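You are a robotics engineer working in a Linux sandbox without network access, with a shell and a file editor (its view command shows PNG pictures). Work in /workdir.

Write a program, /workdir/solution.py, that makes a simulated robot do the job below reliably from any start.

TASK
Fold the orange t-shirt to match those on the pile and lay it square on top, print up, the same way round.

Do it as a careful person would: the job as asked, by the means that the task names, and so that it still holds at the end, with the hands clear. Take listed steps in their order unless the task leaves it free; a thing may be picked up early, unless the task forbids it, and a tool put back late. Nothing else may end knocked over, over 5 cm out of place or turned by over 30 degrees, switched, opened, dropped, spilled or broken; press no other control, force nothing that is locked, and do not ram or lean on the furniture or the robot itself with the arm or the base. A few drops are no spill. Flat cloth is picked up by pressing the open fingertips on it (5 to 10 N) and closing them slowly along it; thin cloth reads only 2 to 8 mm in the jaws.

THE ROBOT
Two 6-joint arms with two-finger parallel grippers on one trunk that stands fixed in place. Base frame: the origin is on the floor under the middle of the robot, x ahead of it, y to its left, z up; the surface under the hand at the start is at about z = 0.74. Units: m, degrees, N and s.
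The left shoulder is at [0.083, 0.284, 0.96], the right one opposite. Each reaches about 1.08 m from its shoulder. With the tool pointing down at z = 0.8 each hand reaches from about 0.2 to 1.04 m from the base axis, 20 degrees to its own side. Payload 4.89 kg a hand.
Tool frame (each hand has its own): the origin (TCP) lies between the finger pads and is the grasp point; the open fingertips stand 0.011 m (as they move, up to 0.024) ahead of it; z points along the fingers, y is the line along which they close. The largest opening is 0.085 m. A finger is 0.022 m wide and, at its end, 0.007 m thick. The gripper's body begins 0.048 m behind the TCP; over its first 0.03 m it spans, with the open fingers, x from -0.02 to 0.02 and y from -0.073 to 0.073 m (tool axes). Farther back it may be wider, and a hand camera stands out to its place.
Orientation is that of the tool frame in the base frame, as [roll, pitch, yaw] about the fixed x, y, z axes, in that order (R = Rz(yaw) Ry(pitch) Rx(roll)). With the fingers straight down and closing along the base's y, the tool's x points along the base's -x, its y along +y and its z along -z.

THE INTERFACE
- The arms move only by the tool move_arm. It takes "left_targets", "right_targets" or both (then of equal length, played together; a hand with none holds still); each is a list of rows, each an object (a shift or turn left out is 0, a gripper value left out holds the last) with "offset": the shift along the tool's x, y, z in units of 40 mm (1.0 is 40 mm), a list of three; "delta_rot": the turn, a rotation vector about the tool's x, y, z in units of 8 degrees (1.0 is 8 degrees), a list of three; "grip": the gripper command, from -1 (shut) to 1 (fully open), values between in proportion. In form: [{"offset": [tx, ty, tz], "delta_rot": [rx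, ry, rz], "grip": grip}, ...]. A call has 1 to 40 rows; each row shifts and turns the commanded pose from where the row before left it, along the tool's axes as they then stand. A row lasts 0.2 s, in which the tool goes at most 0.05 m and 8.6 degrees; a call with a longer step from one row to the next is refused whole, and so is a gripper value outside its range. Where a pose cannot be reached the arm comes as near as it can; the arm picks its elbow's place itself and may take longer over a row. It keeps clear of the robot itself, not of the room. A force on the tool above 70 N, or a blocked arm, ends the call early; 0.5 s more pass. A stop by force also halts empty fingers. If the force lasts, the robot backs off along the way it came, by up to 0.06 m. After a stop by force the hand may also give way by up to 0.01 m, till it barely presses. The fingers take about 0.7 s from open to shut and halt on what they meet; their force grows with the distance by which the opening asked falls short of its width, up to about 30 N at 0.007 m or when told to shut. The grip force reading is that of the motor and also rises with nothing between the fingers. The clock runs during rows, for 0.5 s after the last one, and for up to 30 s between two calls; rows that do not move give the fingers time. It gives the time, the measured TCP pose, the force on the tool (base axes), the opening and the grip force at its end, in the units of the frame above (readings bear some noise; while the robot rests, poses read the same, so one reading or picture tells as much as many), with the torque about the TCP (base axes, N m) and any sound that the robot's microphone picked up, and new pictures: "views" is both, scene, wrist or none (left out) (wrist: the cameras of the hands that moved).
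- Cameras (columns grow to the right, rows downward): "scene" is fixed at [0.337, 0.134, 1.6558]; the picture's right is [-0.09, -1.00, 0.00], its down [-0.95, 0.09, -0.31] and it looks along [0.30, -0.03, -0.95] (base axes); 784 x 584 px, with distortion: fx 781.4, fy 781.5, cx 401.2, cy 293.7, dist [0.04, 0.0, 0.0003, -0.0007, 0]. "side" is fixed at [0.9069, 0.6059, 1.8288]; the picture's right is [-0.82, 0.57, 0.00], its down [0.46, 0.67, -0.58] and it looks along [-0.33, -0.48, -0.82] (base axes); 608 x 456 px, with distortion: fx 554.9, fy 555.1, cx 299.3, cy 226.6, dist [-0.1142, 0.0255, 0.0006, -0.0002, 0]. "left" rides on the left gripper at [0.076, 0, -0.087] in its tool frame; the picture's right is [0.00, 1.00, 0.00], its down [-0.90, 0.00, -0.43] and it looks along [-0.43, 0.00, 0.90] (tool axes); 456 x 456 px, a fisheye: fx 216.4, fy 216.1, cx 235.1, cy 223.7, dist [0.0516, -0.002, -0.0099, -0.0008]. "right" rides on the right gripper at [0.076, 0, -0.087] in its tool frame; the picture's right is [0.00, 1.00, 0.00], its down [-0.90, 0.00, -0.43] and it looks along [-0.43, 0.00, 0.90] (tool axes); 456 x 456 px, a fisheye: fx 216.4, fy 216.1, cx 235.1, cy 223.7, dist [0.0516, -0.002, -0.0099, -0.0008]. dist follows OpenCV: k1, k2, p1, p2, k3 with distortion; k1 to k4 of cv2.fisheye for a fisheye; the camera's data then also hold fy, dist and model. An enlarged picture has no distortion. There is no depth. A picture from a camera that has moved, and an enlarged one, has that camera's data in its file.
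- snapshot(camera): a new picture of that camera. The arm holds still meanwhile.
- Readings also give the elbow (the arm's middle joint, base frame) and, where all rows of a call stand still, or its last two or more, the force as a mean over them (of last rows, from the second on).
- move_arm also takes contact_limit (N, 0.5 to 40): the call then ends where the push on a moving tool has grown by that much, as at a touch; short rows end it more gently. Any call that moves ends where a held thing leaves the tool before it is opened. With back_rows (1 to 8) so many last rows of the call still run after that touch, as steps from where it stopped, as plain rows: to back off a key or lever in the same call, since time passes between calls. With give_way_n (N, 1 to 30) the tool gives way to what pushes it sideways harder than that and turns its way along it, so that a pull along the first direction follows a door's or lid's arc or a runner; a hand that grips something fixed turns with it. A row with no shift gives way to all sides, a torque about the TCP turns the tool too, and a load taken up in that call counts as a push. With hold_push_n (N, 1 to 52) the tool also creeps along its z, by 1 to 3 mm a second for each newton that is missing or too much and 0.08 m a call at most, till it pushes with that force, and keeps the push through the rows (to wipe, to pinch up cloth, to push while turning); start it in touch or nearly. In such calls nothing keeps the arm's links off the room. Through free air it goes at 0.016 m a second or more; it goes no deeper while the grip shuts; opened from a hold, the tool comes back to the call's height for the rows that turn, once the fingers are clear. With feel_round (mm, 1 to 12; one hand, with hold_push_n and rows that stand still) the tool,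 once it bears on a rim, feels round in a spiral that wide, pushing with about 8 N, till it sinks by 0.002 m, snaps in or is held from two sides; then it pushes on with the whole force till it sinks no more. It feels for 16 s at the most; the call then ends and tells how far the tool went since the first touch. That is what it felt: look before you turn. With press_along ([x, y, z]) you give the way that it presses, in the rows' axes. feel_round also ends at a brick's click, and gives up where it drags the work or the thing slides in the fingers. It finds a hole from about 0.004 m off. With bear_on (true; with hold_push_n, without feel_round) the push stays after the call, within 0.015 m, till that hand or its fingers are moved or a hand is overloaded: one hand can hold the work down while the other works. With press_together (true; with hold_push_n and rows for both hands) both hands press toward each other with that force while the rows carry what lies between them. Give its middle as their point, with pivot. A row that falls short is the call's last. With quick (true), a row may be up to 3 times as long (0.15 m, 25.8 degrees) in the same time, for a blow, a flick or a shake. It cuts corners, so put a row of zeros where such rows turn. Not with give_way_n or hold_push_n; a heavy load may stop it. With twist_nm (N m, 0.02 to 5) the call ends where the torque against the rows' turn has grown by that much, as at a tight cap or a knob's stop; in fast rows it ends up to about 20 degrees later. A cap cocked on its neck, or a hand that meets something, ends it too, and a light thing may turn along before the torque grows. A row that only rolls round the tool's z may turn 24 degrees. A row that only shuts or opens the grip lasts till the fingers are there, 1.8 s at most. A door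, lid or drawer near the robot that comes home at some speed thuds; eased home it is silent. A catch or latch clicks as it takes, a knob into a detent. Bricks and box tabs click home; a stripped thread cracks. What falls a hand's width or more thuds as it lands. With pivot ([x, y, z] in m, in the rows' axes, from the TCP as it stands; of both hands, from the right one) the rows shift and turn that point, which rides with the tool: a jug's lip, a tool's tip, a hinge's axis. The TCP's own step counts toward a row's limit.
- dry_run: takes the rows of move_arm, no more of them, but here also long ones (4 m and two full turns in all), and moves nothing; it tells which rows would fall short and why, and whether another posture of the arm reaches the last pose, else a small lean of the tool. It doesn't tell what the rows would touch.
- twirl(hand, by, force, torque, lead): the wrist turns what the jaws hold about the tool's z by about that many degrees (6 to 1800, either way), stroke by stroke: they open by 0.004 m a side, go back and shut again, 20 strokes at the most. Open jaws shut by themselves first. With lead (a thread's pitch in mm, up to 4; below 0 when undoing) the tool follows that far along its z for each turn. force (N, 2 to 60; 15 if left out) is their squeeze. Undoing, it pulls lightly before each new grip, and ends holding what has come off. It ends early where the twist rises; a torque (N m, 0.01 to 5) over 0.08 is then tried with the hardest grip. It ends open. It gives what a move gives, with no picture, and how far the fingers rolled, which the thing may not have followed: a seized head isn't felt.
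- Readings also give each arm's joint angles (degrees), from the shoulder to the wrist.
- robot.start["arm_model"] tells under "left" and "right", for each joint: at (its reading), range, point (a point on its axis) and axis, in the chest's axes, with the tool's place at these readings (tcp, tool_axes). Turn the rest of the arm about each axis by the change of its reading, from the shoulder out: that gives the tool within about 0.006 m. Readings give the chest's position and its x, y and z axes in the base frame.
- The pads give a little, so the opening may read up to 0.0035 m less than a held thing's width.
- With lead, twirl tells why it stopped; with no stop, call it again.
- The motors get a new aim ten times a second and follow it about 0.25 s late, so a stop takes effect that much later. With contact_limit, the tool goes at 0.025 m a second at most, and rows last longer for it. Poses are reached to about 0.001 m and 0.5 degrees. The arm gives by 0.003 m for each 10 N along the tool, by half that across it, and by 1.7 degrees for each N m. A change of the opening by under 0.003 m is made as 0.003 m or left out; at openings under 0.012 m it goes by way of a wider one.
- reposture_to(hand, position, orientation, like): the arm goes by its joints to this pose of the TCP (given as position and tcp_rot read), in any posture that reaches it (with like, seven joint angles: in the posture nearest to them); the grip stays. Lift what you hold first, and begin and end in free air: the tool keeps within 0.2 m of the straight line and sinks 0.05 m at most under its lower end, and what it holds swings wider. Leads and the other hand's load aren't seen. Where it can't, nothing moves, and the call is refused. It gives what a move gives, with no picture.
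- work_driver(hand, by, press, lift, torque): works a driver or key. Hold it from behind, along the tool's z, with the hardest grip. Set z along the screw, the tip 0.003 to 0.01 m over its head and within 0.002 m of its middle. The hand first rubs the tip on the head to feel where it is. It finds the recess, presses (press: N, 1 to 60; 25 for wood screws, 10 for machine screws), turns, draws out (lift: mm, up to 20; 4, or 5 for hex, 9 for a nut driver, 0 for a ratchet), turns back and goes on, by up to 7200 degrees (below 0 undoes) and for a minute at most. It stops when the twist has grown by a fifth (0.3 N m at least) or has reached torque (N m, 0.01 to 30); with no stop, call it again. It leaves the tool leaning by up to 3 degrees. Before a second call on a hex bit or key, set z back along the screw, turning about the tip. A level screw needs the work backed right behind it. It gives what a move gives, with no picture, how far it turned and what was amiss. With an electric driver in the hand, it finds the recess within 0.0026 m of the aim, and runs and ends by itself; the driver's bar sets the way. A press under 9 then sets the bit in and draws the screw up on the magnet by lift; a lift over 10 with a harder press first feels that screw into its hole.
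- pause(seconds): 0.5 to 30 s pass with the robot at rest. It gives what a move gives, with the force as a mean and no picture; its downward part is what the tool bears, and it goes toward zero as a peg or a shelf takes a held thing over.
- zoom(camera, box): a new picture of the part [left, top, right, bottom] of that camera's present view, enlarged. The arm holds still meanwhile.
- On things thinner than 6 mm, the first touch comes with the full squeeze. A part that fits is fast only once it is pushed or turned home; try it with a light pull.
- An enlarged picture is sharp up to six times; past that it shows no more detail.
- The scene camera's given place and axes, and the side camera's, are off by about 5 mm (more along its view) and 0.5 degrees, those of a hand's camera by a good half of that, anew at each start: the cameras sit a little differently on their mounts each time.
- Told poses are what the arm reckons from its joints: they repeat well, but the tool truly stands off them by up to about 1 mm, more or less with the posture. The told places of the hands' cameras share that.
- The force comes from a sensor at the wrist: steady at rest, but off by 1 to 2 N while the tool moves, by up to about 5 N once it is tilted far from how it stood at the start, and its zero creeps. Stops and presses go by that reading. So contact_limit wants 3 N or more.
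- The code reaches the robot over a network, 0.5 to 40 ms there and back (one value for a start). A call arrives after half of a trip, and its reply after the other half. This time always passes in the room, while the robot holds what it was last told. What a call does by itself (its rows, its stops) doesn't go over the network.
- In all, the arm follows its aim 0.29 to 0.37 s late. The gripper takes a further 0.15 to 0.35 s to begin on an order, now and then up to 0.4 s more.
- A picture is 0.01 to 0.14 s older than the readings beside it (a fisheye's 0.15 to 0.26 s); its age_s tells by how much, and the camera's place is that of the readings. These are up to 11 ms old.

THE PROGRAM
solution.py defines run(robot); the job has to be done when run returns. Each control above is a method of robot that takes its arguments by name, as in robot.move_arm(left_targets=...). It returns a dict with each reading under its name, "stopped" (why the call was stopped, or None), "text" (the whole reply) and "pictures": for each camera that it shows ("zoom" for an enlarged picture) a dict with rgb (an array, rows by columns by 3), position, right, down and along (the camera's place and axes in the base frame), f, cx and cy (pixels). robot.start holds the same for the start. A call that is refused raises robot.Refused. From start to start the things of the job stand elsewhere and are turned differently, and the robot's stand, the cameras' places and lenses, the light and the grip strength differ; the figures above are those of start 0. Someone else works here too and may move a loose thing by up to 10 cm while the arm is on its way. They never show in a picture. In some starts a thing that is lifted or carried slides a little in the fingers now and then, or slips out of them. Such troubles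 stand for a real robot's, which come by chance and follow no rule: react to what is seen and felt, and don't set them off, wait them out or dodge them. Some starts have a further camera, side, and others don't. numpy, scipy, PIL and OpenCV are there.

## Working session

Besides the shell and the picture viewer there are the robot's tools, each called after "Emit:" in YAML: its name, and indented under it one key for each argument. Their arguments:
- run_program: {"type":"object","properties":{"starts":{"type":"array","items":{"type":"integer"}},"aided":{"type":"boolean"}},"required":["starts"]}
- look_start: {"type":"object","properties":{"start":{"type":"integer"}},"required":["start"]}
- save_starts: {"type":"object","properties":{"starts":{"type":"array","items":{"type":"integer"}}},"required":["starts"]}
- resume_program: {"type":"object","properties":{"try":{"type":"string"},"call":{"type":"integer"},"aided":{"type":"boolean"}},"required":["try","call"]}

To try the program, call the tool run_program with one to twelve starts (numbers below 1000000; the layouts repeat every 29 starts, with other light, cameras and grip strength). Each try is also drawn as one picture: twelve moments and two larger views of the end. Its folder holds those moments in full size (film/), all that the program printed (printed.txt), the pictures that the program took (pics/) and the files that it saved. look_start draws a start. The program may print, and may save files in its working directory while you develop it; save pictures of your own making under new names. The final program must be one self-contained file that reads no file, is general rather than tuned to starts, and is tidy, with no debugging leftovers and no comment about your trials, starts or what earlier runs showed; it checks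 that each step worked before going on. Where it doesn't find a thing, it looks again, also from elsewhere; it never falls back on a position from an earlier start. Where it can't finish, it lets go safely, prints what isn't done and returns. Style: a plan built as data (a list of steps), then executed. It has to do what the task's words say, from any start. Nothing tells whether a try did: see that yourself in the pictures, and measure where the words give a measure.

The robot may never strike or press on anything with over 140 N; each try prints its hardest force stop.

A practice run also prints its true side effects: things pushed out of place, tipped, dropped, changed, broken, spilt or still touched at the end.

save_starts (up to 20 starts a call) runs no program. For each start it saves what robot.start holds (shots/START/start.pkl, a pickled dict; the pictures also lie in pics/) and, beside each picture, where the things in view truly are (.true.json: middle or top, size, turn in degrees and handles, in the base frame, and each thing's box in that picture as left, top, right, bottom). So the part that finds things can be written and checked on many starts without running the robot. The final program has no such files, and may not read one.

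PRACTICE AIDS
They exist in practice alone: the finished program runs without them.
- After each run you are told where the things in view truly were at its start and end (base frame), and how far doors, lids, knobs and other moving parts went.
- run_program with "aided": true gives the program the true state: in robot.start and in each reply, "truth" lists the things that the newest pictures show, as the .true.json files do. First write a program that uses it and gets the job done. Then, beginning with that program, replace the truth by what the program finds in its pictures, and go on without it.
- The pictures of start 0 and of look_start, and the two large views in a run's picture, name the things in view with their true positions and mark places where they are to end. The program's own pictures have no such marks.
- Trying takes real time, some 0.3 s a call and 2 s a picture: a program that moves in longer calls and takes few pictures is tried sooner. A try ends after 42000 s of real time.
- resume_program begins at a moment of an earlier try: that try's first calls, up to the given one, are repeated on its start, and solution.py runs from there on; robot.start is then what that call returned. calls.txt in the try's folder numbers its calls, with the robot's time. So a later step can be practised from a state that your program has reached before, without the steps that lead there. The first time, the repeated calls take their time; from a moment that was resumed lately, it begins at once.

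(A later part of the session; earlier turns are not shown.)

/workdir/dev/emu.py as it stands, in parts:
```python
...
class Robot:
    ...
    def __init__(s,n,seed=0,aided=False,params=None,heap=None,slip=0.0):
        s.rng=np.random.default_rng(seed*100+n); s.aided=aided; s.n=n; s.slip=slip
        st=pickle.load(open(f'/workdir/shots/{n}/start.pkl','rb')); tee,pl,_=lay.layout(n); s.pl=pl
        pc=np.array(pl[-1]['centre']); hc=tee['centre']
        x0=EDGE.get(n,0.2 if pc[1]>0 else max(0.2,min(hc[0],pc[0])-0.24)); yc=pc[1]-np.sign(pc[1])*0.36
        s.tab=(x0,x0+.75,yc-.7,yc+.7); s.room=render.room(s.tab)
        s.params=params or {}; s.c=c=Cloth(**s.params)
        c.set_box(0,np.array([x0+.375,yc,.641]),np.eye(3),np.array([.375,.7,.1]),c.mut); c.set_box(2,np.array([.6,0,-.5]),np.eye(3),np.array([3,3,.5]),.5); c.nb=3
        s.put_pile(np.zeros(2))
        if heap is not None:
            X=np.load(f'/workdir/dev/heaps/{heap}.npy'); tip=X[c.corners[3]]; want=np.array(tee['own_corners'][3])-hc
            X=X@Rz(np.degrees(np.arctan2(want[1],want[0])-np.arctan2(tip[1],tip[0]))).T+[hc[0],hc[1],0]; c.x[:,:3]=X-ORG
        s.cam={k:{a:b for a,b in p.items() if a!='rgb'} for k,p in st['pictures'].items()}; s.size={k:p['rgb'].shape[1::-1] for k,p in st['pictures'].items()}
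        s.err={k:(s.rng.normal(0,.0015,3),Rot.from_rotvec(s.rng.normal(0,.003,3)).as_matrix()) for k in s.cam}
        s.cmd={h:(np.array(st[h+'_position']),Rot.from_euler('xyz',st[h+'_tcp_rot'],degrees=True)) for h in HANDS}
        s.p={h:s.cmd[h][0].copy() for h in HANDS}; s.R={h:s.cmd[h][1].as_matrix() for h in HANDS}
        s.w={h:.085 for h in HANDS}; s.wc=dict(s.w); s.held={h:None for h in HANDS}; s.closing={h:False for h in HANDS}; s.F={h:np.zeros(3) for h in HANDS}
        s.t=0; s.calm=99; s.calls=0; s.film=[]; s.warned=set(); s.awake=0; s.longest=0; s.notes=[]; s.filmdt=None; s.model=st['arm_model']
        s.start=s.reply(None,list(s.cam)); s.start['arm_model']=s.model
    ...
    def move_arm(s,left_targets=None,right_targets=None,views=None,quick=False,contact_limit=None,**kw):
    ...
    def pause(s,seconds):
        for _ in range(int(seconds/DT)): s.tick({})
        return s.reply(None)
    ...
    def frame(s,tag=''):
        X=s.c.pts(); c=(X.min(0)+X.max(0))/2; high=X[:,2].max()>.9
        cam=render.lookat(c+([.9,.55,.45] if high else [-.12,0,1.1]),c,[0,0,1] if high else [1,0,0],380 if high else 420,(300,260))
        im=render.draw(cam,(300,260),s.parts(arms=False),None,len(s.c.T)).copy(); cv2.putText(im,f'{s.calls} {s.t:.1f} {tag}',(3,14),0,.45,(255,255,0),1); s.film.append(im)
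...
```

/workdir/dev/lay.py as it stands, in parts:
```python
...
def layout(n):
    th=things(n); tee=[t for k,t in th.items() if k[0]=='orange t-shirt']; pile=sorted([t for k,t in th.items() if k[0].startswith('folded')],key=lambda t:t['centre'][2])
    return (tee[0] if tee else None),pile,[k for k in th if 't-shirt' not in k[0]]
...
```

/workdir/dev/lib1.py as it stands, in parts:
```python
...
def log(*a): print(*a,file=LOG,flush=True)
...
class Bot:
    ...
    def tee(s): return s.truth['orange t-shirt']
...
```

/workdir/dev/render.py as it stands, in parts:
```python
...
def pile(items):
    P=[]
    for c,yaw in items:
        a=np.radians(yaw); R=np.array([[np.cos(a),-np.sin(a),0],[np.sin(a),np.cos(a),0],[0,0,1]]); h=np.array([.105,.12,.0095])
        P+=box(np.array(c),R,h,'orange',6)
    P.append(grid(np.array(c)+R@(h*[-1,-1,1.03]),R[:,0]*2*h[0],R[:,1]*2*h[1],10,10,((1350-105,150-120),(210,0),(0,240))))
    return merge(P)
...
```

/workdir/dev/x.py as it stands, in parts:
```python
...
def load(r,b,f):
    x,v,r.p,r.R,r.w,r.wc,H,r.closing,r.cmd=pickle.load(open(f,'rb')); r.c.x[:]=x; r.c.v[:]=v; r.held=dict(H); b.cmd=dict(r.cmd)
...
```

View /workdir/view/a.jpg

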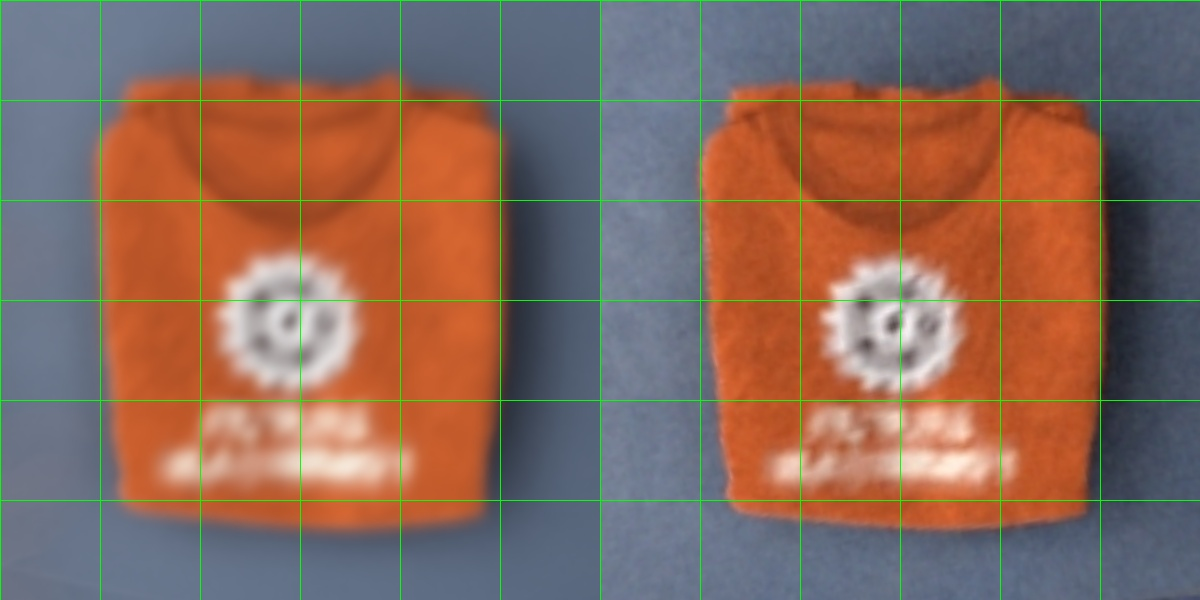

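```bash
mkdir -p /workdir/src; cd /workdir/src; cat > a_motion.py <<'E'
"""Fold the loose t-shirt like those on the pile and lay it square on top of them.

The shirt is hung from a tip, spread, laid flat with its print down, folded at the
sides and at the hem, and turned over onto the pile. PLAN, at the end, lists the steps.
Units are metres and degrees, in the base frame.
"""
from dataclasses import dataclass
from typing import Callable, NamedTuple, Optional

import cv2
import numpy as np
from scipy import ndimage
from scipy.spatial.transform import Rotation

HANDS = ("left", "right")
SIDE = {"left": 1, "right": -1}
OTHER = {"left": "right", "right": "left"}
TABLE_Z = 0.74


class Setback(Exception):
    """A step didn't work. `resume` names the step to go on from, if not the usual one."""

    def __init__(self, what, resume=None):
        super().__init__(what)
        self.resume = resume


def unit(vector):
    return np.asarray(vector, float) / np.linalg.norm(vector)


def heading(direction):
    return np.degrees(np.arctan2(direction[1], direction[0]))


def direction_of(angle):
    return np.array([np.cos(np.radians(angle)), np.sin(np.radians(angle))])


@dataclass(frozen=True)
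class Frame:
    """Level shirt coordinates: v runs from the collar down, u across to the robot's left."""

    origin: np.ndarray
    angle: float

    @property
    def along(self):
        return direction_of(self.angle)

    @property
    def across(self):
        return direction_of(self.angle + np.copysign(90, self.along[0]))

    def at(self, u, v):
        return self.origin + np.multiply.outer(u, self.across) + np.multiply.outer(v, self.along)

    def coords(self, xy):
        return (xy - self.origin) @ self.across, (xy - self.origin) @ self.along


# ---------------------------------------------------------------- the arms

FULL_OPENING = 0.085
CAMERA_IN_TOOL = np.array([0.076, 0, -0.087])
MAX_STRETCH = 0.808     # of upper arm and forearm together, with a little to spare
MAX_LEAN = 60
ROW_SHIFT, ROW_TURN = 0.048, 8.4
ROWS_PER_CALL = 16


class Goal(NamedTuple):
    """Where a hand is to be at the end of a leg; what is None stays as it is."""

    position: Optional[np.ndarray] = None
    rotation: Optional[Rotation] = None
    opening: Optional[float] = None


def arm_base(hand):
    return np.array([0.06, SIDE[hand] * 0.42, 0.96])


def in_reach(hand, position, rotation):
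    fingers = rotation.apply([0, 0, 1])
    wrist = position - 0.242 * fingers - arm_base(hand)
    offset = np.degrees(np.arcsin(min(1, 0.134 / np.hypot(*wrist[:2]))))
    out = np.append(direction_of(heading(wrist) + SIDE[hand] * offset), 0)
    forearm_end = wrist - 0.0997 * unit(np.cross(fingers, [-out[1], out[0], 0]))
    return np.hypot(forearm_end @ out, forearm_end[2]) <= MAX_STRETCH


def pointing_down(yaw):
    return Rotation.from_euler("xyz", [180, 0, 180 + yaw], degrees=True)


def leaned(rotation, angle, towards):
    """The rotation, turned so that the fingers point `angle` towards a level direction."""
    axis = np.array([towards[1], -towards[0], 0])
    return Rotation.from_rotvec(np.radians(angle) * axis) * rotation


def closing_yaw(hand, direction):
    """The yaw that shuts the jaws along a level line, with the camera on the outer side."""
    usual = -45 * SIDE[hand]
    return (heading(direction) - usual) % 180 - 90 + usual


def fingertip(opening):
    """How far the fingertips stand ahead of the TCP."""
    return np.interp(opening, [0, 0.02, 0.04, 0.06, 0.085], [0.0242, 0.0243, 0.0228, 0.019, 0.011])


def lowest_part(rotation, opening):
    """How far the hand reaches down below its TCP."""
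    corners = np.array([[0.011, opening / 2 + 0.007, fingertip(opening)], [0.02, 0.073, -0.048]])
    up = rotation.inv().apply([0, 0, 1])
    return np.max(corners[:, :2] @ np.abs(up[:2]) - corners[:, 2] * up[2])


def holding(hand, xy, z, rotation, floor=TABLE_Z):
    """The goal that has the fingertips at a place, leaning out as far as the reach asks."""
    outward = unit(xy - arm_base(hand)[:2])
    for lean in range(0, MAX_LEAN + 1, 2):
        turned = leaned(rotation, lean, outward)
        position = np.append(xy, z) - turned.apply([0, 0, fingertip(0)])
        position[2] = max(position[2], floor + 0.003 + lowest_part(turned, 0.03))
        if in_reach(hand, position, turned):
            return Goal(position, turned)
    return None


class Arms:
    """Moves the hands through goals in the base frame."""

    def __init__(self, robot):
        self.robot = robot
        self.reading = robot.start
        self.aim = {hand: self.measured(hand) for hand in HANDS}

    def measured(self, hand):
        rotation = Rotation.from_euler("xyz", self.reading[hand + "_tcp_rot"], degrees=True)
        return Goal(np.array(self.reading[hand + "_position"], float), rotation)

    def tip(self, hand):
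        return self.aim[hand].position + self.aim[hand].rotation.apply([0, 0, fingertip(0)])

    def opening(self, hand):
        return self.reading[hand + "_gripper_width"]

    def shifted(self, hand, shift):
        return Goal(self.aim[hand].position + shift)

    def raised(self, hand, height):
        """A goal that much higher, drawn back along the fingers where the reach asks."""
        position, rotation, _ = self.aim[hand]
        position = position + [0, 0, height]
        inward = unit(arm_base(hand) - position) * [1, 1, 0]
        for _ in range(30):
            if in_reach(hand, position, rotation):
                break
            position = position + 0.005 * inward
        return Goal(position)

    def rows(self, legs):
        """Each hand's rows for the legs, and the goals at which they end."""
        hands = [hand for hand in HANDS if any(hand in leg for leg in legs)]
        rows = {hand: [] for hand in hands}
        now = {hand: self.aim[hand] for hand in hands}
        for leg in legs:
            moves, count = {}, leg.get("rows", 1)
            for hand in hands:
                goal = leg.get(hand, Goal())
                if goal is None:
                    raise Setback(f"the {hand} hand can't reach where it has to go")
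                start, turned, _ = now[hand]
                shift = np.zeros(3) if goal.position is None else goal.position - start
                turn = Rotation.identity() if goal.rotation is None else turned.inv() * goal.rotation
                moves[hand] = shift, turn.as_rotvec(), goal.opening
                size = max(np.linalg.norm(shift) / ROW_SHIFT, np.degrees(turn.magnitude()) / ROW_TURN)
                count = max(count, int(np.ceil(size / leg.get("pace", 1) - 1e-6)))
            for hand, (shift, turn, opening) in moves.items():
                start, turned, _ = now[hand]
                for _ in range(count):
                    row = {"offset": (turned.inv().apply(shift) / count / 0.04).tolist(),
                           "delta_rot": (np.degrees(turn) / count / 8).tolist()}
                    if opening is not None:
                        row["grip"] = 2 * opening / FULL_OPENING - 1
                    rows[hand].append(row)
                    turned = turned * Rotation.from_rotvec(turn / count)
                now[hand] = Goal(start + shift, turned)
        return rows, now

    def move(self, *legs, **options):
        """Play legs, each {hand: Goal}, with "rows" (at least so many) and "pace" (up to 3).

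        Tells whether a contact_limit ended the move; any other stop is a setback.
        """
        rows, ends = self.rows(legs)
        if any(leg.get("pace", 1) > 1 for leg in legs):
            options["quick"] = True
        count = len(next(iter(rows.values())))
        size = int(np.ceil(count / np.ceil(count / ROWS_PER_CALL)))
        for first in range(0, count, size):
            targets = {hand + "_targets": rows[hand][first:first + size] for hand in rows}
            try:
                self.reading = self.robot.move_arm(**targets, **options)
                stop = self.reading["stopped"]
            except self.robot.Refused as refusal:
                self.reading = self.robot.pause(seconds=0.5)
                stop = f"a move was refused: {refusal}"
            if stop:
                self.aim.update({hand: self.measured(hand) for hand in rows})
                if "contact_limit" in options and "force" in stop:
                    return True
                raise Setback(stop)
        self.aim.update(ends)
        if "hold_push_n" in options:
            self.aim.update({hand: self.measured(hand) for hand in rows})
        return False

    def check_grip(self, hands):
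        empty = [hand for hand in hands if self.opening(hand) < 0.0004]
        if empty:
            raise Setback(f"no cloth in the {' and the '.join(empty)} hand")

    def park(self, hands=HANDS):
        """Take the hands up and out to their sides, open."""
        self.move({hand: self.raised(hand, max(0, 0.92 - self.tip(hand)[2])) for hand in hands},
                  {hand: Goal(np.array([0.45, SIDE[hand] * 0.5, 1.15]), pointing_down(0), FULL_OPENING)
                   for hand in hands})


@dataclass
class Bite:
    """A pinch: where the jaws meet, the line they shut along, and how much cloth lies there."""

    point: np.ndarray
    line: np.ndarray
    opening: float = 0.035
    thickness: float = 0.0
    other_lines: tuple = ()


def bite_goal(hand, bite):
    """The goal with both open fingertips on the cloth, leaning about their line if need be."""
    for lean in range(0, 43, 3):
        for line in (bite.line, *bite.other_lines):
            towards = np.array([-line[1], line[0]])
            towards *= np.sign(towards @ (bite.point - arm_base(hand)[:2]))
            rotation = leaned(pointing_down(closing_yaw(hand, line)), lean, towards)
            position = np.append(bite.point, 0) - rotation.apply([0, 0, fingertip(bite.opening)])
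            position[2] = TABLE_Z + bite.thickness + lowest_part(rotation, bite.opening)
            if in_reach(hand, position + [0, 0, 0.01], rotation):
                return Goal(position, rotation, bite.opening)
    raise Setback(f"the cloth lies out of the {hand} hand's reach")


def pinch(arms, bites):
    """Press the open fingertips on the cloth and shut them along it."""
    goals = {hand: bite_goal(hand, bite) for hand, bite in bites.items()}

    def above(height):
        return {hand: goal._replace(position=goal.position - goal.rotation.apply([0, 0, height]))
                for hand, goal in goals.items()}

    arms.move(above(0.10))
    arms.move(above(0.015), goals, {hand: Goal() for hand in goals},
              {hand: Goal(opening=0.013 + bites[hand].thickness) for hand in goals})
    grown = {hand: fingertip(0) - fingertip(bite.opening) for hand, bite in bites.items()}
    arms.move({hand: arms.shifted(hand, [0, 0, grown[hand] + 0.0005])._replace(opening=0) for hand in goals},
              {hand: Goal(opening=0) for hand in goals})
    arms.check_grip(goals)


def let_go(arms, hands, opening=0.035):
    """Open the jaws and draw them up out of the cloth."""
    arms.move({hand: Goal(opening=opening) for hand in hands},
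              {hand: arms.raised(hand, 0.09) for hand in hands})
E
cat > b_sight.py <<'E'


# ---------------------------------------------------------------- the pictures

# Half the outline of the flat shirt, as (u, v) from the middle between the neck's ends.
NECK, SHOULDER = (0.053, 0.0), (0.147, 0.045)
CUFF_TOP, CUFF_LOW = (0.267, 0.122), (0.208, 0.213)
ARMPIT, HEM = (0.169, 0.190), (0.168, 0.468)
DIAGONAL = np.hypot(CUFF_TOP[0] + HEM[0], HEM[1] - CUFF_TOP[1])
FINGERS_ROW = 250       # a hand camera sees its own open fingers below this row


def outline(*corners, spacing=0.01):
    """Points along a run of the shirt's edge and along its mirror image, as arrays u and v."""
    runs = [np.linspace(a, b, max(2, int(np.hypot(*np.subtract(a, b)) / spacing)), endpoint=False)
            for a, b in zip(corners, corners[1:])]
    u, v = np.vstack(runs).T
    return np.r_[u, -u], np.r_[v, v]


UPPER_EDGE = outline((0, 0.008), NECK, SHOULDER, CUFF_TOP, CUFF_LOW, ARMPIT)
WHOLE_EDGE = outline((0, 0.008), NECK, SHOULDER, CUFF_TOP, CUFF_LOW, ARMPIT, HEM, (0, HEM[1]))


def project(picture, points):
    """Column and row of points in a hand camera's fisheye picture, and their angle off its axis."""
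    rays = points - np.asarray(picture["position"])
    x, y, z = (rays @ np.asarray(picture[axis]) for axis in ("right", "down", "along"))
    radius = np.hypot(x, y) + 1e-9
    angle = np.arctan2(radius, z)
    scale = angle * np.polyval([*picture["dist"][::-1], 1], angle ** 2) / radius
    return picture["f"] * x * scale + picture["cx"], picture["fy"] * y * scale + picture["cy"], angle


class Map:
    """A hand camera's picture redrawn as a square map of the level plane at height z."""

    def __init__(self, picture, middle, half, z, cell=0.002):
        self.picture, self.z, self.cell = picture, z, cell
        self.corner = np.asarray(middle, float) - half
        count = int(2 * half / cell)
        self.xy = self.corner + cell * np.indices((count, count)).transpose(1, 2, 0)
        column, row, angle = project(picture, np.dstack([self.xy, np.full((count, count), z)]))
        self.seen = (angle < 1.05) & (row > 1) & (row < FINGERS_ROW)
        image = cv2.GaussianBlur(np.asarray(picture["rgb"], np.float32), (0, 0), 0.6)
        self.rgb = cv2.remap(image, column.astype(np.float32), row.astype(np.float32), cv2.INTER_LINEAR)
        red, green, blue = self.rgb.transpose(2, 0, 1)
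        self.redness = (red - blue) / (red + green + blue + 20)
        self.orange = self.seen & (self.redness > 0.17) & (green > blue)

    def sample(self, layer, xy):
        cells = np.moveaxis((xy - self.corner) / self.cell, -1, 0)
        values = ndimage.map_coordinates(layer, cells.reshape(2, -1), output=float, order=1, mode="nearest")
        return values.reshape(cells.shape[1:])

    def inside(self, points):
        """The cells within the convex hull of some points."""
        hull = cv2.convexHull(np.round((points - self.corner) / self.cell)[:, ::-1].astype(np.int32))
        return cv2.fillConvexPoly(np.zeros(self.seen.shape, np.uint8), hull, 1) > 0

    def cover(self, xy, z):
        """The cells that a convex thing hides, from the map's plane up to height z."""
        camera = np.asarray(self.picture["position"])
        top = camera[:2] + (xy - camera[:2]) * (camera[2] - self.z) / (camera[2] - z)
        return self.inside(np.vstack([xy, top]))


class Patch:
    """The biggest patch of cloth in a map, among the allowed cells."""

    def __init__(self, plane, allowed=True):
        self.plane = plane
        orange = ndimage.binary_opening(plane.orange & allowed)
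        labels, count = ndimage.label(ndimage.binary_fill_holes(ndimage.binary_closing(orange, iterations=2)))
        sizes = np.bincount(labels.ravel())[1:] * plane.cell ** 2
        if count == 0 or sizes.max() < 0.008:
            raise Setback("the shirt isn't to be seen")
        self.mask = labels == sizes.argmax() + 1
        self.area = sizes.max()
        self.print_area = np.sum(ndimage.binary_erosion(self.mask, iterations=3) & ~orange) * plane.cell ** 2
        self.points = plane.xy[self.mask]
        self.middle = self.points.mean(axis=0)
        depth = ndimage.distance_transform_edt(self.mask) - ndimage.distance_transform_edt(~self.mask)
        self.depth_map = (depth - 0.5 * np.sign(depth)) * plane.cell

    def depth(self, xy):
        """How far points lie inside the cloth's edge; below zero outside it."""
        return self.plane.sample(self.depth_map, xy)

    def edge(self, near, outward, within=0.04):
        """Where the cloth ends on a line through a point; None if it doesn't end nearby."""
        line = near + np.outer(np.arange(-within, within, 0.001), outward)
        inside = self.depth(line) > 0
        ends = np.flatnonzero(inside[:-1] & ~inside[1:])
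        return line[ends[np.argmin(np.abs(ends - len(line) / 2))]] if len(ends) else None

    def tip(self, distances):
        """The tip where a measure of the cloth's points is greatest, and the way in from it."""
        point = self.points[distances > distances.max() - 0.003].mean(axis=0)
        nearby = self.points[np.linalg.norm(self.points - point, axis=1) < 0.05]
        return point, unit(nearby.mean(axis=0) - point)

    def fit(self, guess, edge, shift=0.06, turn=20):
        """The frame near a guess that lays the shirt's edge on the cloth's, and the mean misfit."""
        u, v = edge
        for _ in range(4):
            steps = np.linspace(-1, 1, 9)
            pivot = guess.at(0, v.mean())
            shifts = shift * np.dstack(np.meshgrid(steps, steps)).reshape(-1, 2)
            frames = [Frame(pivot - v.mean() * direction_of(angle), angle) for angle in guess.angle + turn * steps]
            points = np.array([frame.at(u, v) for frame in frames])[:, None] + shifts[None, :, None]
            misfit = np.minimum(np.abs(self.depth(points)), max(0.015, shift / 2)).mean(axis=2)
            i, j = np.unravel_index(misfit.argmin(), misfit.shape)
            guess, shift, turn = Frame(frames[i].origin + shifts[j], frames[i].angle), shift / 3, turn / 3
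        return guess, misfit.min()

    def sides(self, frame, v):
        """The least and the greatest u of the cloth at about v."""
        us, vs = frame.coords(self.points)
        us = us[np.abs(vs - v) < 0.006]
        if not len(us):
            raise Setback("the shirt is shorter than it should be")
        return us.min(), us.max()

    def ends(self, frame, u):
        """The least and the greatest v of the cloth at about u."""
        us, vs = frame.coords(self.points)
        vs = vs[np.abs(us - u) < 0.006]
        if not len(vs):
            raise Setback("the shirt is narrower than it should be")
        return vs.min(), vs.max()


def print_pattern(angle, cell):
    """How pale the chest is round the print's gear, with the text towards `angle`."""
    count = int(0.1 / cell)
    xy = cell * (np.indices((2 * count + 1,) * 2).transpose(1, 2, 0) - count)
    u, v = Frame(np.zeros(2), angle).coords(xy)
    text = (np.abs(v - 0.052) < 0.008) & (np.abs(u) < 0.042) | (np.abs(v - 0.074) < 0.008) & (np.abs(u) < 0.061)
    pale = ndimage.gaussian_filter((np.hypot(u, v) < 0.034) + 0.6 * text, 0.003 / cell)
    chest = (np.abs(u) < 0.08) & (np.hypot(u, v) < 0.095)
    pale = (pale - pale[chest].mean()) * chest
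    return (pale / np.sum(pale ** 2)).astype(np.float32)


def find_print(plane, angles):
    """The frame at the gear of the print that matches best, and how well it does (about 1)."""
    pale = np.where(plane.seen, np.clip(1 - plane.redness / 0.4, 0, 1), 1).astype(np.float32)
    ringed = ndimage.uniform_filter(plane.orange.astype(np.float32), int(0.15 / plane.cell)) > 0.5
    best = Frame(plane.corner, 0.0), 0.0
    for angle in angles:
        match = cv2.filter2D(pale, -1, print_pattern(angle, plane.cell)) * ringed
        if match.max() > best[1]:
            best = Frame(plane.xy[np.unravel_index(match.argmax(), match.shape)], angle), match.max()
    return best


@dataclass
class Pile:
    """The pile: the frame at its middle, its size and the height of its top."""

    frame: Frame
    width: float
    length: float
    top: float

    def corners(self, margin=0.0):
        return self.frame.at(np.array([1, 1, -1, -1]) * (self.width / 2 + margin),
                             np.array([1, -1, -1, 1]) * (self.length / 2 + margin))

    def distance(self, xy):
        u, v = self.frame.coords(xy)
        return np.hypot(np.maximum(np.abs(u) - self.width / 2, 0), np.maximum(np.abs(v) - self.length / 2, 0))


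def locate_pile(pictures):
    """The frame at the gear on the pile and its height, from the pictures of both hands."""
    guess = TABLE_Z + 0.06
    found = [find_print(Map(picture, (0.65, 0), 0.75, guess, 0.005), range(0, 360, 10)) for picture in pictures]
    (gear, match), seen_from = max(zip(found, pictures), key=lambda pair: pair[0][1])
    if match < 0.5:
        raise Setback("the pile isn't to be seen")
    spots = [find_print(Map(picture, gear.origin, 0.2, guess), gear.angle + np.arange(-8, 9, 4))[0].origin
             for picture in pictures]
    cameras = [np.asarray(picture["position"]) for picture in pictures]
    slopes = [(spot - camera[:2]) / (camera[2] - guess) for spot, camera in zip(spots, cameras)]
    apart = slopes[0] - slopes[1]
    rise = (spots[0] - spots[1]) @ apart / (apart @ apart)
    return Frame(spots[0] - rise * slopes[0], gear.angle), guess + rise


def measure_pile(picture, near, top):
    """The pile as a picture from above shows it, near where it was thought to be."""
    gear, match = find_print(Map(picture, near.origin, 0.24, top), near.angle + np.arange(-30, 31, 3))
    if match < 0.5:
        raise Setback("the pile isn't where it was")
    gear, _ = find_print(Map(picture, gear.origin, 0.13, top, 0.001), gear.angle + np.arange(-3, 3.1, 1))
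    plane = Map(picture, gear.origin, 0.2, top - 0.015)
    u, v = gear.coords(plane.xy)
    cloth = Patch(plane, (np.abs(u) < 0.14) & (np.abs(v) < 0.16))
    right, left = np.median([cloth.sides(gear, v) for v in np.linspace(-0.08, 0.04, 7)], axis=0)
    collar, fold = np.median([cloth.ends(gear, u) for u in np.linspace(-0.06, 0.06, 7)], axis=0)
    return Pile(Frame(gear.at((left + right) / 2, (collar + fold) / 2), gear.angle), left - right, fold - collar, top)


def find_table(pictures, on_it):
    """The table's least and greatest (x, y): the first long straight edges round a point on it."""
    planes = [Map(picture, on_it, 1.2, TABLE_Z, 0.004) for picture in pictures]
    middle = planes[0].seen.shape[0] // 2
    bounds = np.array([[-np.inf, -np.inf], [np.inf, np.inf]])
    for axis, width in ((0, 0.3), (1, 0.1)):
        band = slice(middle - int(width / 0.004), middle + int(width / 0.004))
        strength = 0
        for plane in planes:
            usable = plane.seen & ~ndimage.binary_dilation(plane.orange, iterations=8)
            image = np.where(usable[..., None], np.log(plane.rgb + 10), np.nan)
            image = np.moveaxis(image, axis, 0)[:, band]
            step = np.ma.masked_invalid(np.roll(image, 1, axis=0) - np.roll(image, -1, axis=0))
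            for part in np.array_split(np.arange(image.shape[1]), 4):
                typical = np.abs(np.ma.median(step[:, part], axis=1).filled(0)).max(axis=1)
                strength = strength + ndimage.maximum_filter1d(typical, 3) / 8
        for end, way in enumerate((-1, 1)):
            outward = strength[middle::way]
            edges = np.flatnonzero(outward > TABLE_EDGE_CONTRAST)
            if len(edges):
                first = edges[0] + np.argmax(outward[edges[0]:edges[0] + 4])
                bounds[end, axis] = on_it[axis] + way * first * 0.004
    return bounds
TABLE_EDGE_CONTRAST=0.05
E
cat > /workdir/dev/p1.py <<'E'
import sys; sys.path.insert(0,'/workdir/dev')
import glob, lay, time, geo
exec(open('/workdir/src/a_motion.py').read()+open('/workdir/src/b_sight.py').read())
R=sorted(glob.glob('/workdir/runs/00[78]_start*'),key=lambda s:int(s.split('start')[1]))
for r in R:
    n=int(r.split('start')[1]); tee,P,_=lay.layout(n); P=P[-1]; pics=[geo.load(f'{r}/pics/001_{h}') for h in HANDS]; t=time.time()
    g,top=locate_pile(pics); t1=time.time(); pile=measure_pile(geo.load(glob.glob(r+'/pics/002_*.png')[0][:-4]),g,top); t2=time.time()
    tab=find_table(pics,(g.origin+tee['centre'][:2])/2)
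    m=find_print(Map(pics[0], (0.65, 0), 0.75, .8, 0.005), range(0, 360, 10))[1]
    print(n,f'{m:.2f} top {top:.3f}',((pile.frame.origin-P['centre'][:2])*1e3).round(),round((pile.frame.angle-P['yaw']+90+180)%360-180),f'{pile.width:.3f} {pile.length:.3f}',tab.T.round(3).tolist(),(tab[1]-tab[0]).round(2),f'{t1-t:.1f} {t2-t1:.1f} {time.time()-t2:.1f}')
E
python3 /workdir/dev/p1.py
```

```text
0 0.82 top 0.793 [1. 1.] 0 0.214 0.236 [[0.396, inf], [-0.644, 0.604]] [ inf 1.25] 0.7 0.3 0.6
1 0.97 top 0.795 [-0. -0.] 0 0.214 0.239 [[0.186, inf], [-0.649, 0.371]] [ inf 1.02] 0.7 0.2 0.6
2 0.69 top 0.793 [-0. -5.] -1 0.218 0.240 [[0.499, inf], [-0.795, 0.597]] [ inf 1.39] 0.8 0.3 0.6
3 0.84 top 0.792 [-2. -3.] 0 0.213 0.236 [[0.447, inf], [-0.648, 0.636]] [ inf 1.28] 0.7 0.3 0.6
4 0.85 top 0.795 [ 0. -2.] 0 0.212 0.235 [[0.515, inf], [-0.303, 0.577]] [ inf 0.88] 0.7 0.3 0.5
5 0.87 top 0.783 [-1. -2.] 0 0.222 0.244 [[0.356, inf], [-0.69, 0.594]] [ inf 1.28] 0.7 0.3 0.5
6 0.94 top 0.800 [ 3. -2.] 0 0.210 0.234 [[0.712, 0.712], [-0.843, 0.209]] [0.   1.05] 0.7 0.3 0.5
7 0.76 top 0.798 [ 3. -2.] 0 0.215 0.240 [[0.548, inf], [-0.75, 0.642]] [ inf 1.39] 0.7 0.2 0.5
8 0.77 top 0.797 [2. 1.] 0 0.210 0.233 [[0.448, inf], [-0.738, 0.634]] [ inf 1.37] 0.7 0.3 0.5
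9 0.86 top 0.795 [ 4. -1.] -1 0.213 0.237 [[0.351, inf], [-0.695, 0.617]] [ inf 1.31] 0.7 0.3 0.5
10 0.78 top 0.783 [ 2. -4.] 0 0.220 0.244 [[0.496, inf], [-0.676, 0.66]] [ inf 1.34] 0.7 0.3 0.5
11 0.82 top 0.790 [-1. -5.] -1 0.216 0.238 [[0.446, inf], [-0.379, 0.665]] [ inf 1.04] 0.7 0.3 0.6
13 1.00 top 0.790 [5. 2.] 0 0.215 0.238 [[0.688, inf], [-0.65, 0.63]] [ inf 1.28] 0.7 0.3 0.5
14 0.78 top 0.793 [ 5. -4.] 0 0.214 0.237 [[0.498, 0.778], [-0.791, -0.199]] [0.28 0.59] 0.7 0.3 0.5
15 0.80 top 0.795 [ 2. -3.] -1 0.214 0.236 [[0.497, inf], [-0.697, 0.659]] [ inf 1.36] 0.7 0.3 0.6
16 0.89 top 0.795 [ 1. -4.] -1 0.212 0.234 [[0.349, inf], [-0.356, 0.568]] [ inf 0.92] 0.7 0.3 0.5
18 0.79 top 0.802 [ 1. -2.] -1 0.210 0.232 [[0.445, inf], [-0.747, 0.593]] [ inf 1.34] 0.7 0.3 0.6
19 0.94 top 0.797 [ 3. -5.] 0 0.214 0.237 [[0.186, inf], [0.028, 0.432]] [inf 0.4] 0.8 0.3 0.6
21 0.93 top 0.797 [ 9. -1.] -1 0.208 0.230 [[0.244, inf], [-0.705, 0.659]] [ inf 1.36] 0.7 0.3 0.6
22 0.99 top 0.788 [3. 1.] 0 0.212 0.237 [[0.193, inf], [-0.647, 0.653]] [inf 1.3] 0.7 0.3 0.5
23 0.97 top 0.795 [3. 1.] 0 0.214 0.236 [[0.19, inf], [-0.655, 0.657]] [ inf 1.31] 0.7 0.3 0.6
25 0.76 top 0.795 [ 1. -4.] -1 0.212 0.234 [[0.502, inf], [-0.696, 0.648]] [ inf 1.34] 0.8 0.3 0.6
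26 0.88 top 0.793 [-2. -2.] -1 0.214 0.237 [[0.29, 0.578], [-0.705, 0.583]] [0.29 1.29] 0.7 0.3 0.6
27 0.85 top 0.792 [-5. -5.] -1 0.217 0.240 [[0.381, inf], [-0.81, 0.554]] [ inf 1.36] 0.7 0.3 0.6
```

```bash
cd /workdir; ls; ls src dev; wc -l src/* dev/*.py; cat src/a_motion.py
```

```text
dev
pics
runs
shots
solution.py
src
start0
view
dev:
cloth.py
e1.py
e2.py
e3.py
e4.py
emu.py
fake0.py
geo.py
heaps
jit.py
kin.py
lay.py
lib0.py
lib1.py
mont.py
p1.py
render.py
sheet.py
t1.py
t2.py
t3.py
t4.py
t5.py
t6.py
t7.py
v1.py
v2.py
v3.py
x.py

src:
a_motion.py
b_sight.py
   280 src/a_motion.py
   229 src/b_sight.py
   295 dev/cloth.py
    14 dev/e1.py
    46 dev/e2.py
    76 dev/e3.py
    33 dev/e4.py
   182 dev/emu.py
    42 dev/fake0.py
    24 dev/geo.py
   221 dev/jit.py
    24 dev/kin.py
    17 dev/lay.py
    47 dev/lib0.py
    71 dev/lib1.py
    20 dev/mont.py
    10 dev/p1.py
   108 dev/render.py
    14 dev/sheet.py
    12 dev/t1.py
     7 dev/t2.py
    18 dev/t3.py
    23 dev/t4.py
    32 dev/t5.py
    31 dev/t6.py
    16 dev/t7.py
    10 dev/v1.py
    10 dev/v2.py
    11 dev/v3.py
    32 dev/x.py
  1955 total
"""Fold the loose t-shirt like those on the pile and lay it square on top of them.

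The shirt is hung from a tip, spread, laid flat with its print down, folded at the
sides and at the hem, and turned over onto the pile. PLAN, at the end, lists the steps.
Units are metres and degrees, in the base frame.
"""
from dataclasses import dataclass
from typing import Callable, NamedTuple, Optional

import cv2
import numpy as np
from scipy import ndimage
from scipy.spatial.transform import Rotation

HANDS = ("left", "right")
SIDE = {"left": 1, "right": -1}
OTHER = {"left": "right", "right": "left"}
TABLE_Z = 0.74


class Setback(Exception):
    """A step didn't work. `resume` names the step to go on from, if not the usual one."""

    def __init__(self, what, resume=None):
        super().__init__(what)
        self.resume = resume


def unit(vector):
    return np.asarray(vector, float) / np.linalg.norm(vector)


def heading(direction):
    return np.degrees(np.arctan2(direction[1], direction[0]))


def direction_of(angle):
    return np.array([np.cos(np.radians(angle)), np.sin(np.radians(angle))])


@dataclass(frozen=True)
class Frame:
    """Level shirt coordinates: v runs from the collar down, u across to the robot's left."""

    origin: np.ndarray
    angle: float

    @property
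    def along(self):
        return direction_of(self.angle)

    @property
    def across(self):
        return direction_of(self.angle + np.copysign(90, self.along[0]))

    def at(self, u, v):
        return self.origin + np.multiply.outer(u, self.across) + np.multiply.outer(v, self.along)

    def coords(self, xy):
        return (xy - self.origin) @ self.across, (xy - self.origin) @ self.along


# ---------------------------------------------------------------- the arms

FULL_OPENING = 0.085
CAMERA_IN_TOOL = np.array([0.076, 0, -0.087])
MAX_STRETCH = 0.808     # of upper arm and forearm together, with a little to spare
MAX_LEAN = 60
ROW_SHIFT, ROW_TURN = 0.048, 8.4
ROWS_PER_CALL = 16


class Goal(NamedTuple):
    """Where a hand is to be at the end of a leg; what is None stays as it is."""

    position: Optional[np.ndarray] = None
    rotation: Optional[Rotation] = None
    opening: Optional[float] = None


def arm_base(hand):
    return np.array([0.06, SIDE[hand] * 0.42, 0.96])


def in_reach(hand, position, rotation):
    fingers = rotation.apply([0, 0, 1])
    wrist = position - 0.242 * fingers - arm_base(hand)
    offset = np.degrees(np.arcsin(min(1, 0.134 / np.hypot(*wrist[:2]))))
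    out = np.append(direction_of(heading(wrist) + SIDE[hand] * offset), 0)
    forearm_end = wrist - 0.0997 * unit(np.cross(fingers, [-out[1], out[0], 0]))
    return np.hypot(forearm_end @ out, forearm_end[2]) <= MAX_STRETCH


def pointing_down(yaw):
    return Rotation.from_euler("xyz", [180, 0, 180 + yaw], degrees=True)


def leaned(rotation, angle, towards):
    """The rotation, turned so that the fingers point `angle` towards a level direction."""
    axis = np.array([towards[1], -towards[0], 0])
    return Rotation.from_rotvec(np.radians(angle) * axis) * rotation


def closing_yaw(hand, direction):
    """The yaw that shuts the jaws along a level line, with the camera on the outer side."""
    usual = -45 * SIDE[hand]
    return (heading(direction) - usual) % 180 - 90 + usual


def fingertip(opening):
    """How far the fingertips stand ahead of the TCP."""
    return np.interp(opening, [0, 0.02, 0.04, 0.06, 0.085], [0.0242, 0.0243, 0.0228, 0.019, 0.011])


def lowest_part(rotation, opening):
    """How far the hand reaches down below its TCP."""
    corners = np.array([[0.011, opening / 2 + 0.007, fingertip(opening)], [0.02, 0.073, -0.048]])
    up = rotation.inv().apply([0, 0, 1])
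    return np.max(corners[:, :2] @ np.abs(up[:2]) - corners[:, 2] * up[2])


def holding(hand, xy, z, rotation, floor=TABLE_Z):
    """The goal that has the fingertips at a place, leaning out as far as the reach asks."""
    outward = unit(xy - arm_base(hand)[:2])
    for lean in range(0, MAX_LEAN + 1, 2):
        turned = leaned(rotation, lean, outward)
        position = np.append(xy, z) - turned.apply([0, 0, fingertip(0)])
        position[2] = max(position[2], floor + 0.003 + lowest_part(turned, 0.03))
        if in_reach(hand, position, turned):
            return Goal(position, turned)
    return None


class Arms:
    """Moves the hands through goals in the base frame."""

    def __init__(self, robot):
        self.robot = robot
        self.reading = robot.start
        self.aim = {hand: self.measured(hand) for hand in HANDS}

    def measured(self, hand):
        rotation = Rotation.from_euler("xyz", self.reading[hand + "_tcp_rot"], degrees=True)
        return Goal(np.array(self.reading[hand + "_position"], float), rotation)

    def tip(self, hand):
        return self.aim[hand].position + self.aim[hand].rotation.apply([0, 0, fingertip(0)])

    def opening(self, hand):
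        return self.reading[hand + "_gripper_width"]

    def shifted(self, hand, shift):
        return Goal(self.aim[hand].position + shift)

    def raised(self, hand, height):
        """A goal that much higher, drawn back along the fingers where the reach asks."""
        position, rotation, _ = self.aim[hand]
        position = position + [0, 0, height]
        inward = unit(arm_base(hand) - position) * [1, 1, 0]
        for _ in range(30):
            if in_reach(hand, position, rotation):
                break
            position = position + 0.005 * inward
        return Goal(position)

    def rows(self, legs):
        """Each hand's rows for the legs, and the goals at which they end."""
        hands = [hand for hand in HANDS if any(hand in leg for leg in legs)]
        rows = {hand: [] for hand in hands}
        now = {hand: self.aim[hand] for hand in hands}
        for leg in legs:
            moves, count = {}, leg.get("rows", 1)
            for hand in hands:
                goal = leg.get(hand, Goal())
                if goal is None:
                    raise Setback(f"the {hand} hand can't reach where it has to go")
                start, turned, _ = now[hand]
                shift = np.zeros(3) if goal.position is None else goal.position - start
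                turn = Rotation.identity() if goal.rotation is None else turned.inv() * goal.rotation
                moves[hand] = shift, turn.as_rotvec(), goal.opening
                size = max(np.linalg.norm(shift) / ROW_SHIFT, np.degrees(turn.magnitude()) / ROW_TURN)
                count = max(count, int(np.ceil(size / leg.get("pace", 1) - 1e-6)))
            for hand, (shift, turn, opening) in moves.items():
                start, turned, _ = now[hand]
                for _ in range(count):
                    row = {"offset": (turned.inv().apply(shift) / count / 0.04).tolist(),
                           "delta_rot": (np.degrees(turn) / count / 8).tolist()}
                    if opening is not None:
                        row["grip"] = 2 * opening / FULL_OPENING - 1
                    rows[hand].append(row)
                    turned = turned * Rotation.from_rotvec(turn / count)
                now[hand] = Goal(start + shift, turned)
        return rows, now

    def move(self, *legs, **options):
        """Play legs, each {hand: Goal}, with "rows" (at least so many) and "pace" (up to 3).

        Tells whether a contact_limit ended the move; any other stop is a setback.
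        """
        rows, ends = self.rows(legs)
        if any(leg.get("pace", 1) > 1 for leg in legs):
            options["quick"] = True
        count = len(next(iter(rows.values())))
        size = int(np.ceil(count / np.ceil(count / ROWS_PER_CALL)))
        for first in range(0, count, size):
            targets = {hand + "_targets": rows[hand][first:first + size] for hand in rows}
            try:
                self.reading = self.robot.move_arm(**targets, **options)
                stop = self.reading["stopped"]
            except self.robot.Refused as refusal:
                self.reading = self.robot.pause(seconds=0.5)
                stop = f"a move was refused: {refusal}"
            if stop:
                self.aim.update({hand: self.measured(hand) for hand in rows})
                if "contact_limit" in options and "force" in stop:
                    return True
                raise Setback(stop)
        self.aim.update(ends)
        if "hold_push_n" in options:
            self.aim.update({hand: self.measured(hand) for hand in rows})
        return False

    def check_grip(self, hands):
        empty = [hand for hand in hands if self.opening(hand) < 0.0004]
        if empty:
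            raise Setback(f"no cloth in the {' and the '.join(empty)} hand")

    def park(self, hands=HANDS):
        """Take the hands up and out to their sides, open."""
        self.move({hand: self.raised(hand, max(0, 0.92 - self.tip(hand)[2])) for hand in hands},
                  {hand: Goal(np.array([0.45, SIDE[hand] * 0.5, 1.15]), pointing_down(0), FULL_OPENING)
                   for hand in hands})


@dataclass
class Bite:
    """A pinch: where the jaws meet, the line they shut along, and how much cloth lies there."""

    point: np.ndarray
    line: np.ndarray
    opening: float = 0.035
    thickness: float = 0.0
    other_lines: tuple = ()


def bite_goal(hand, bite):
    """The goal with both open fingertips on the cloth, leaning about their line if need be."""
    for lean in range(0, 43, 3):
        for line in (bite.line, *bite.other_lines):
            towards = np.array([-line[1], line[0]])
            towards *= np.sign(towards @ (bite.point - arm_base(hand)[:2]))
            rotation = leaned(pointing_down(closing_yaw(hand, line)), lean, towards)
            position = np.append(bite.point, 0) - rotation.apply([0, 0, fingertip(bite.opening)])
            position[2] = TABLE_Z + bite.thickness + lowest_part(rotation, bite.opening)
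            if in_reach(hand, position + [0, 0, 0.01], rotation):
                return Goal(position, rotation, bite.opening)
    raise Setback(f"the cloth lies out of the {hand} hand's reach")


def pinch(arms, bites):
    """Press the open fingertips on the cloth and shut them along it."""
    goals = {hand: bite_goal(hand, bite) for hand, bite in bites.items()}

    def above(height):
        return {hand: goal._replace(position=goal.position - goal.rotation.apply([0, 0, height]))
                for hand, goal in goals.items()}

    arms.move(above(0.10))
    arms.move(above(0.015), goals, {hand: Goal() for hand in goals},
              {hand: Goal(opening=0.013 + bites[hand].thickness) for hand in goals})
    grown = {hand: fingertip(0) - fingertip(bite.opening) for hand, bite in bites.items()}
    arms.move({hand: arms.shifted(hand, [0, 0, grown[hand] + 0.0005])._replace(opening=0) for hand in goals},
              {hand: Goal(opening=0) for hand in goals})
    arms.check_grip(goals)


def let_go(arms, hands, opening=0.035):
    """Open the jaws and draw them up out of the cloth."""
    arms.move({hand: Goal(opening=opening) for hand in hands},
              {hand: arms.raised(hand, 0.09) for hand in hands})
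```

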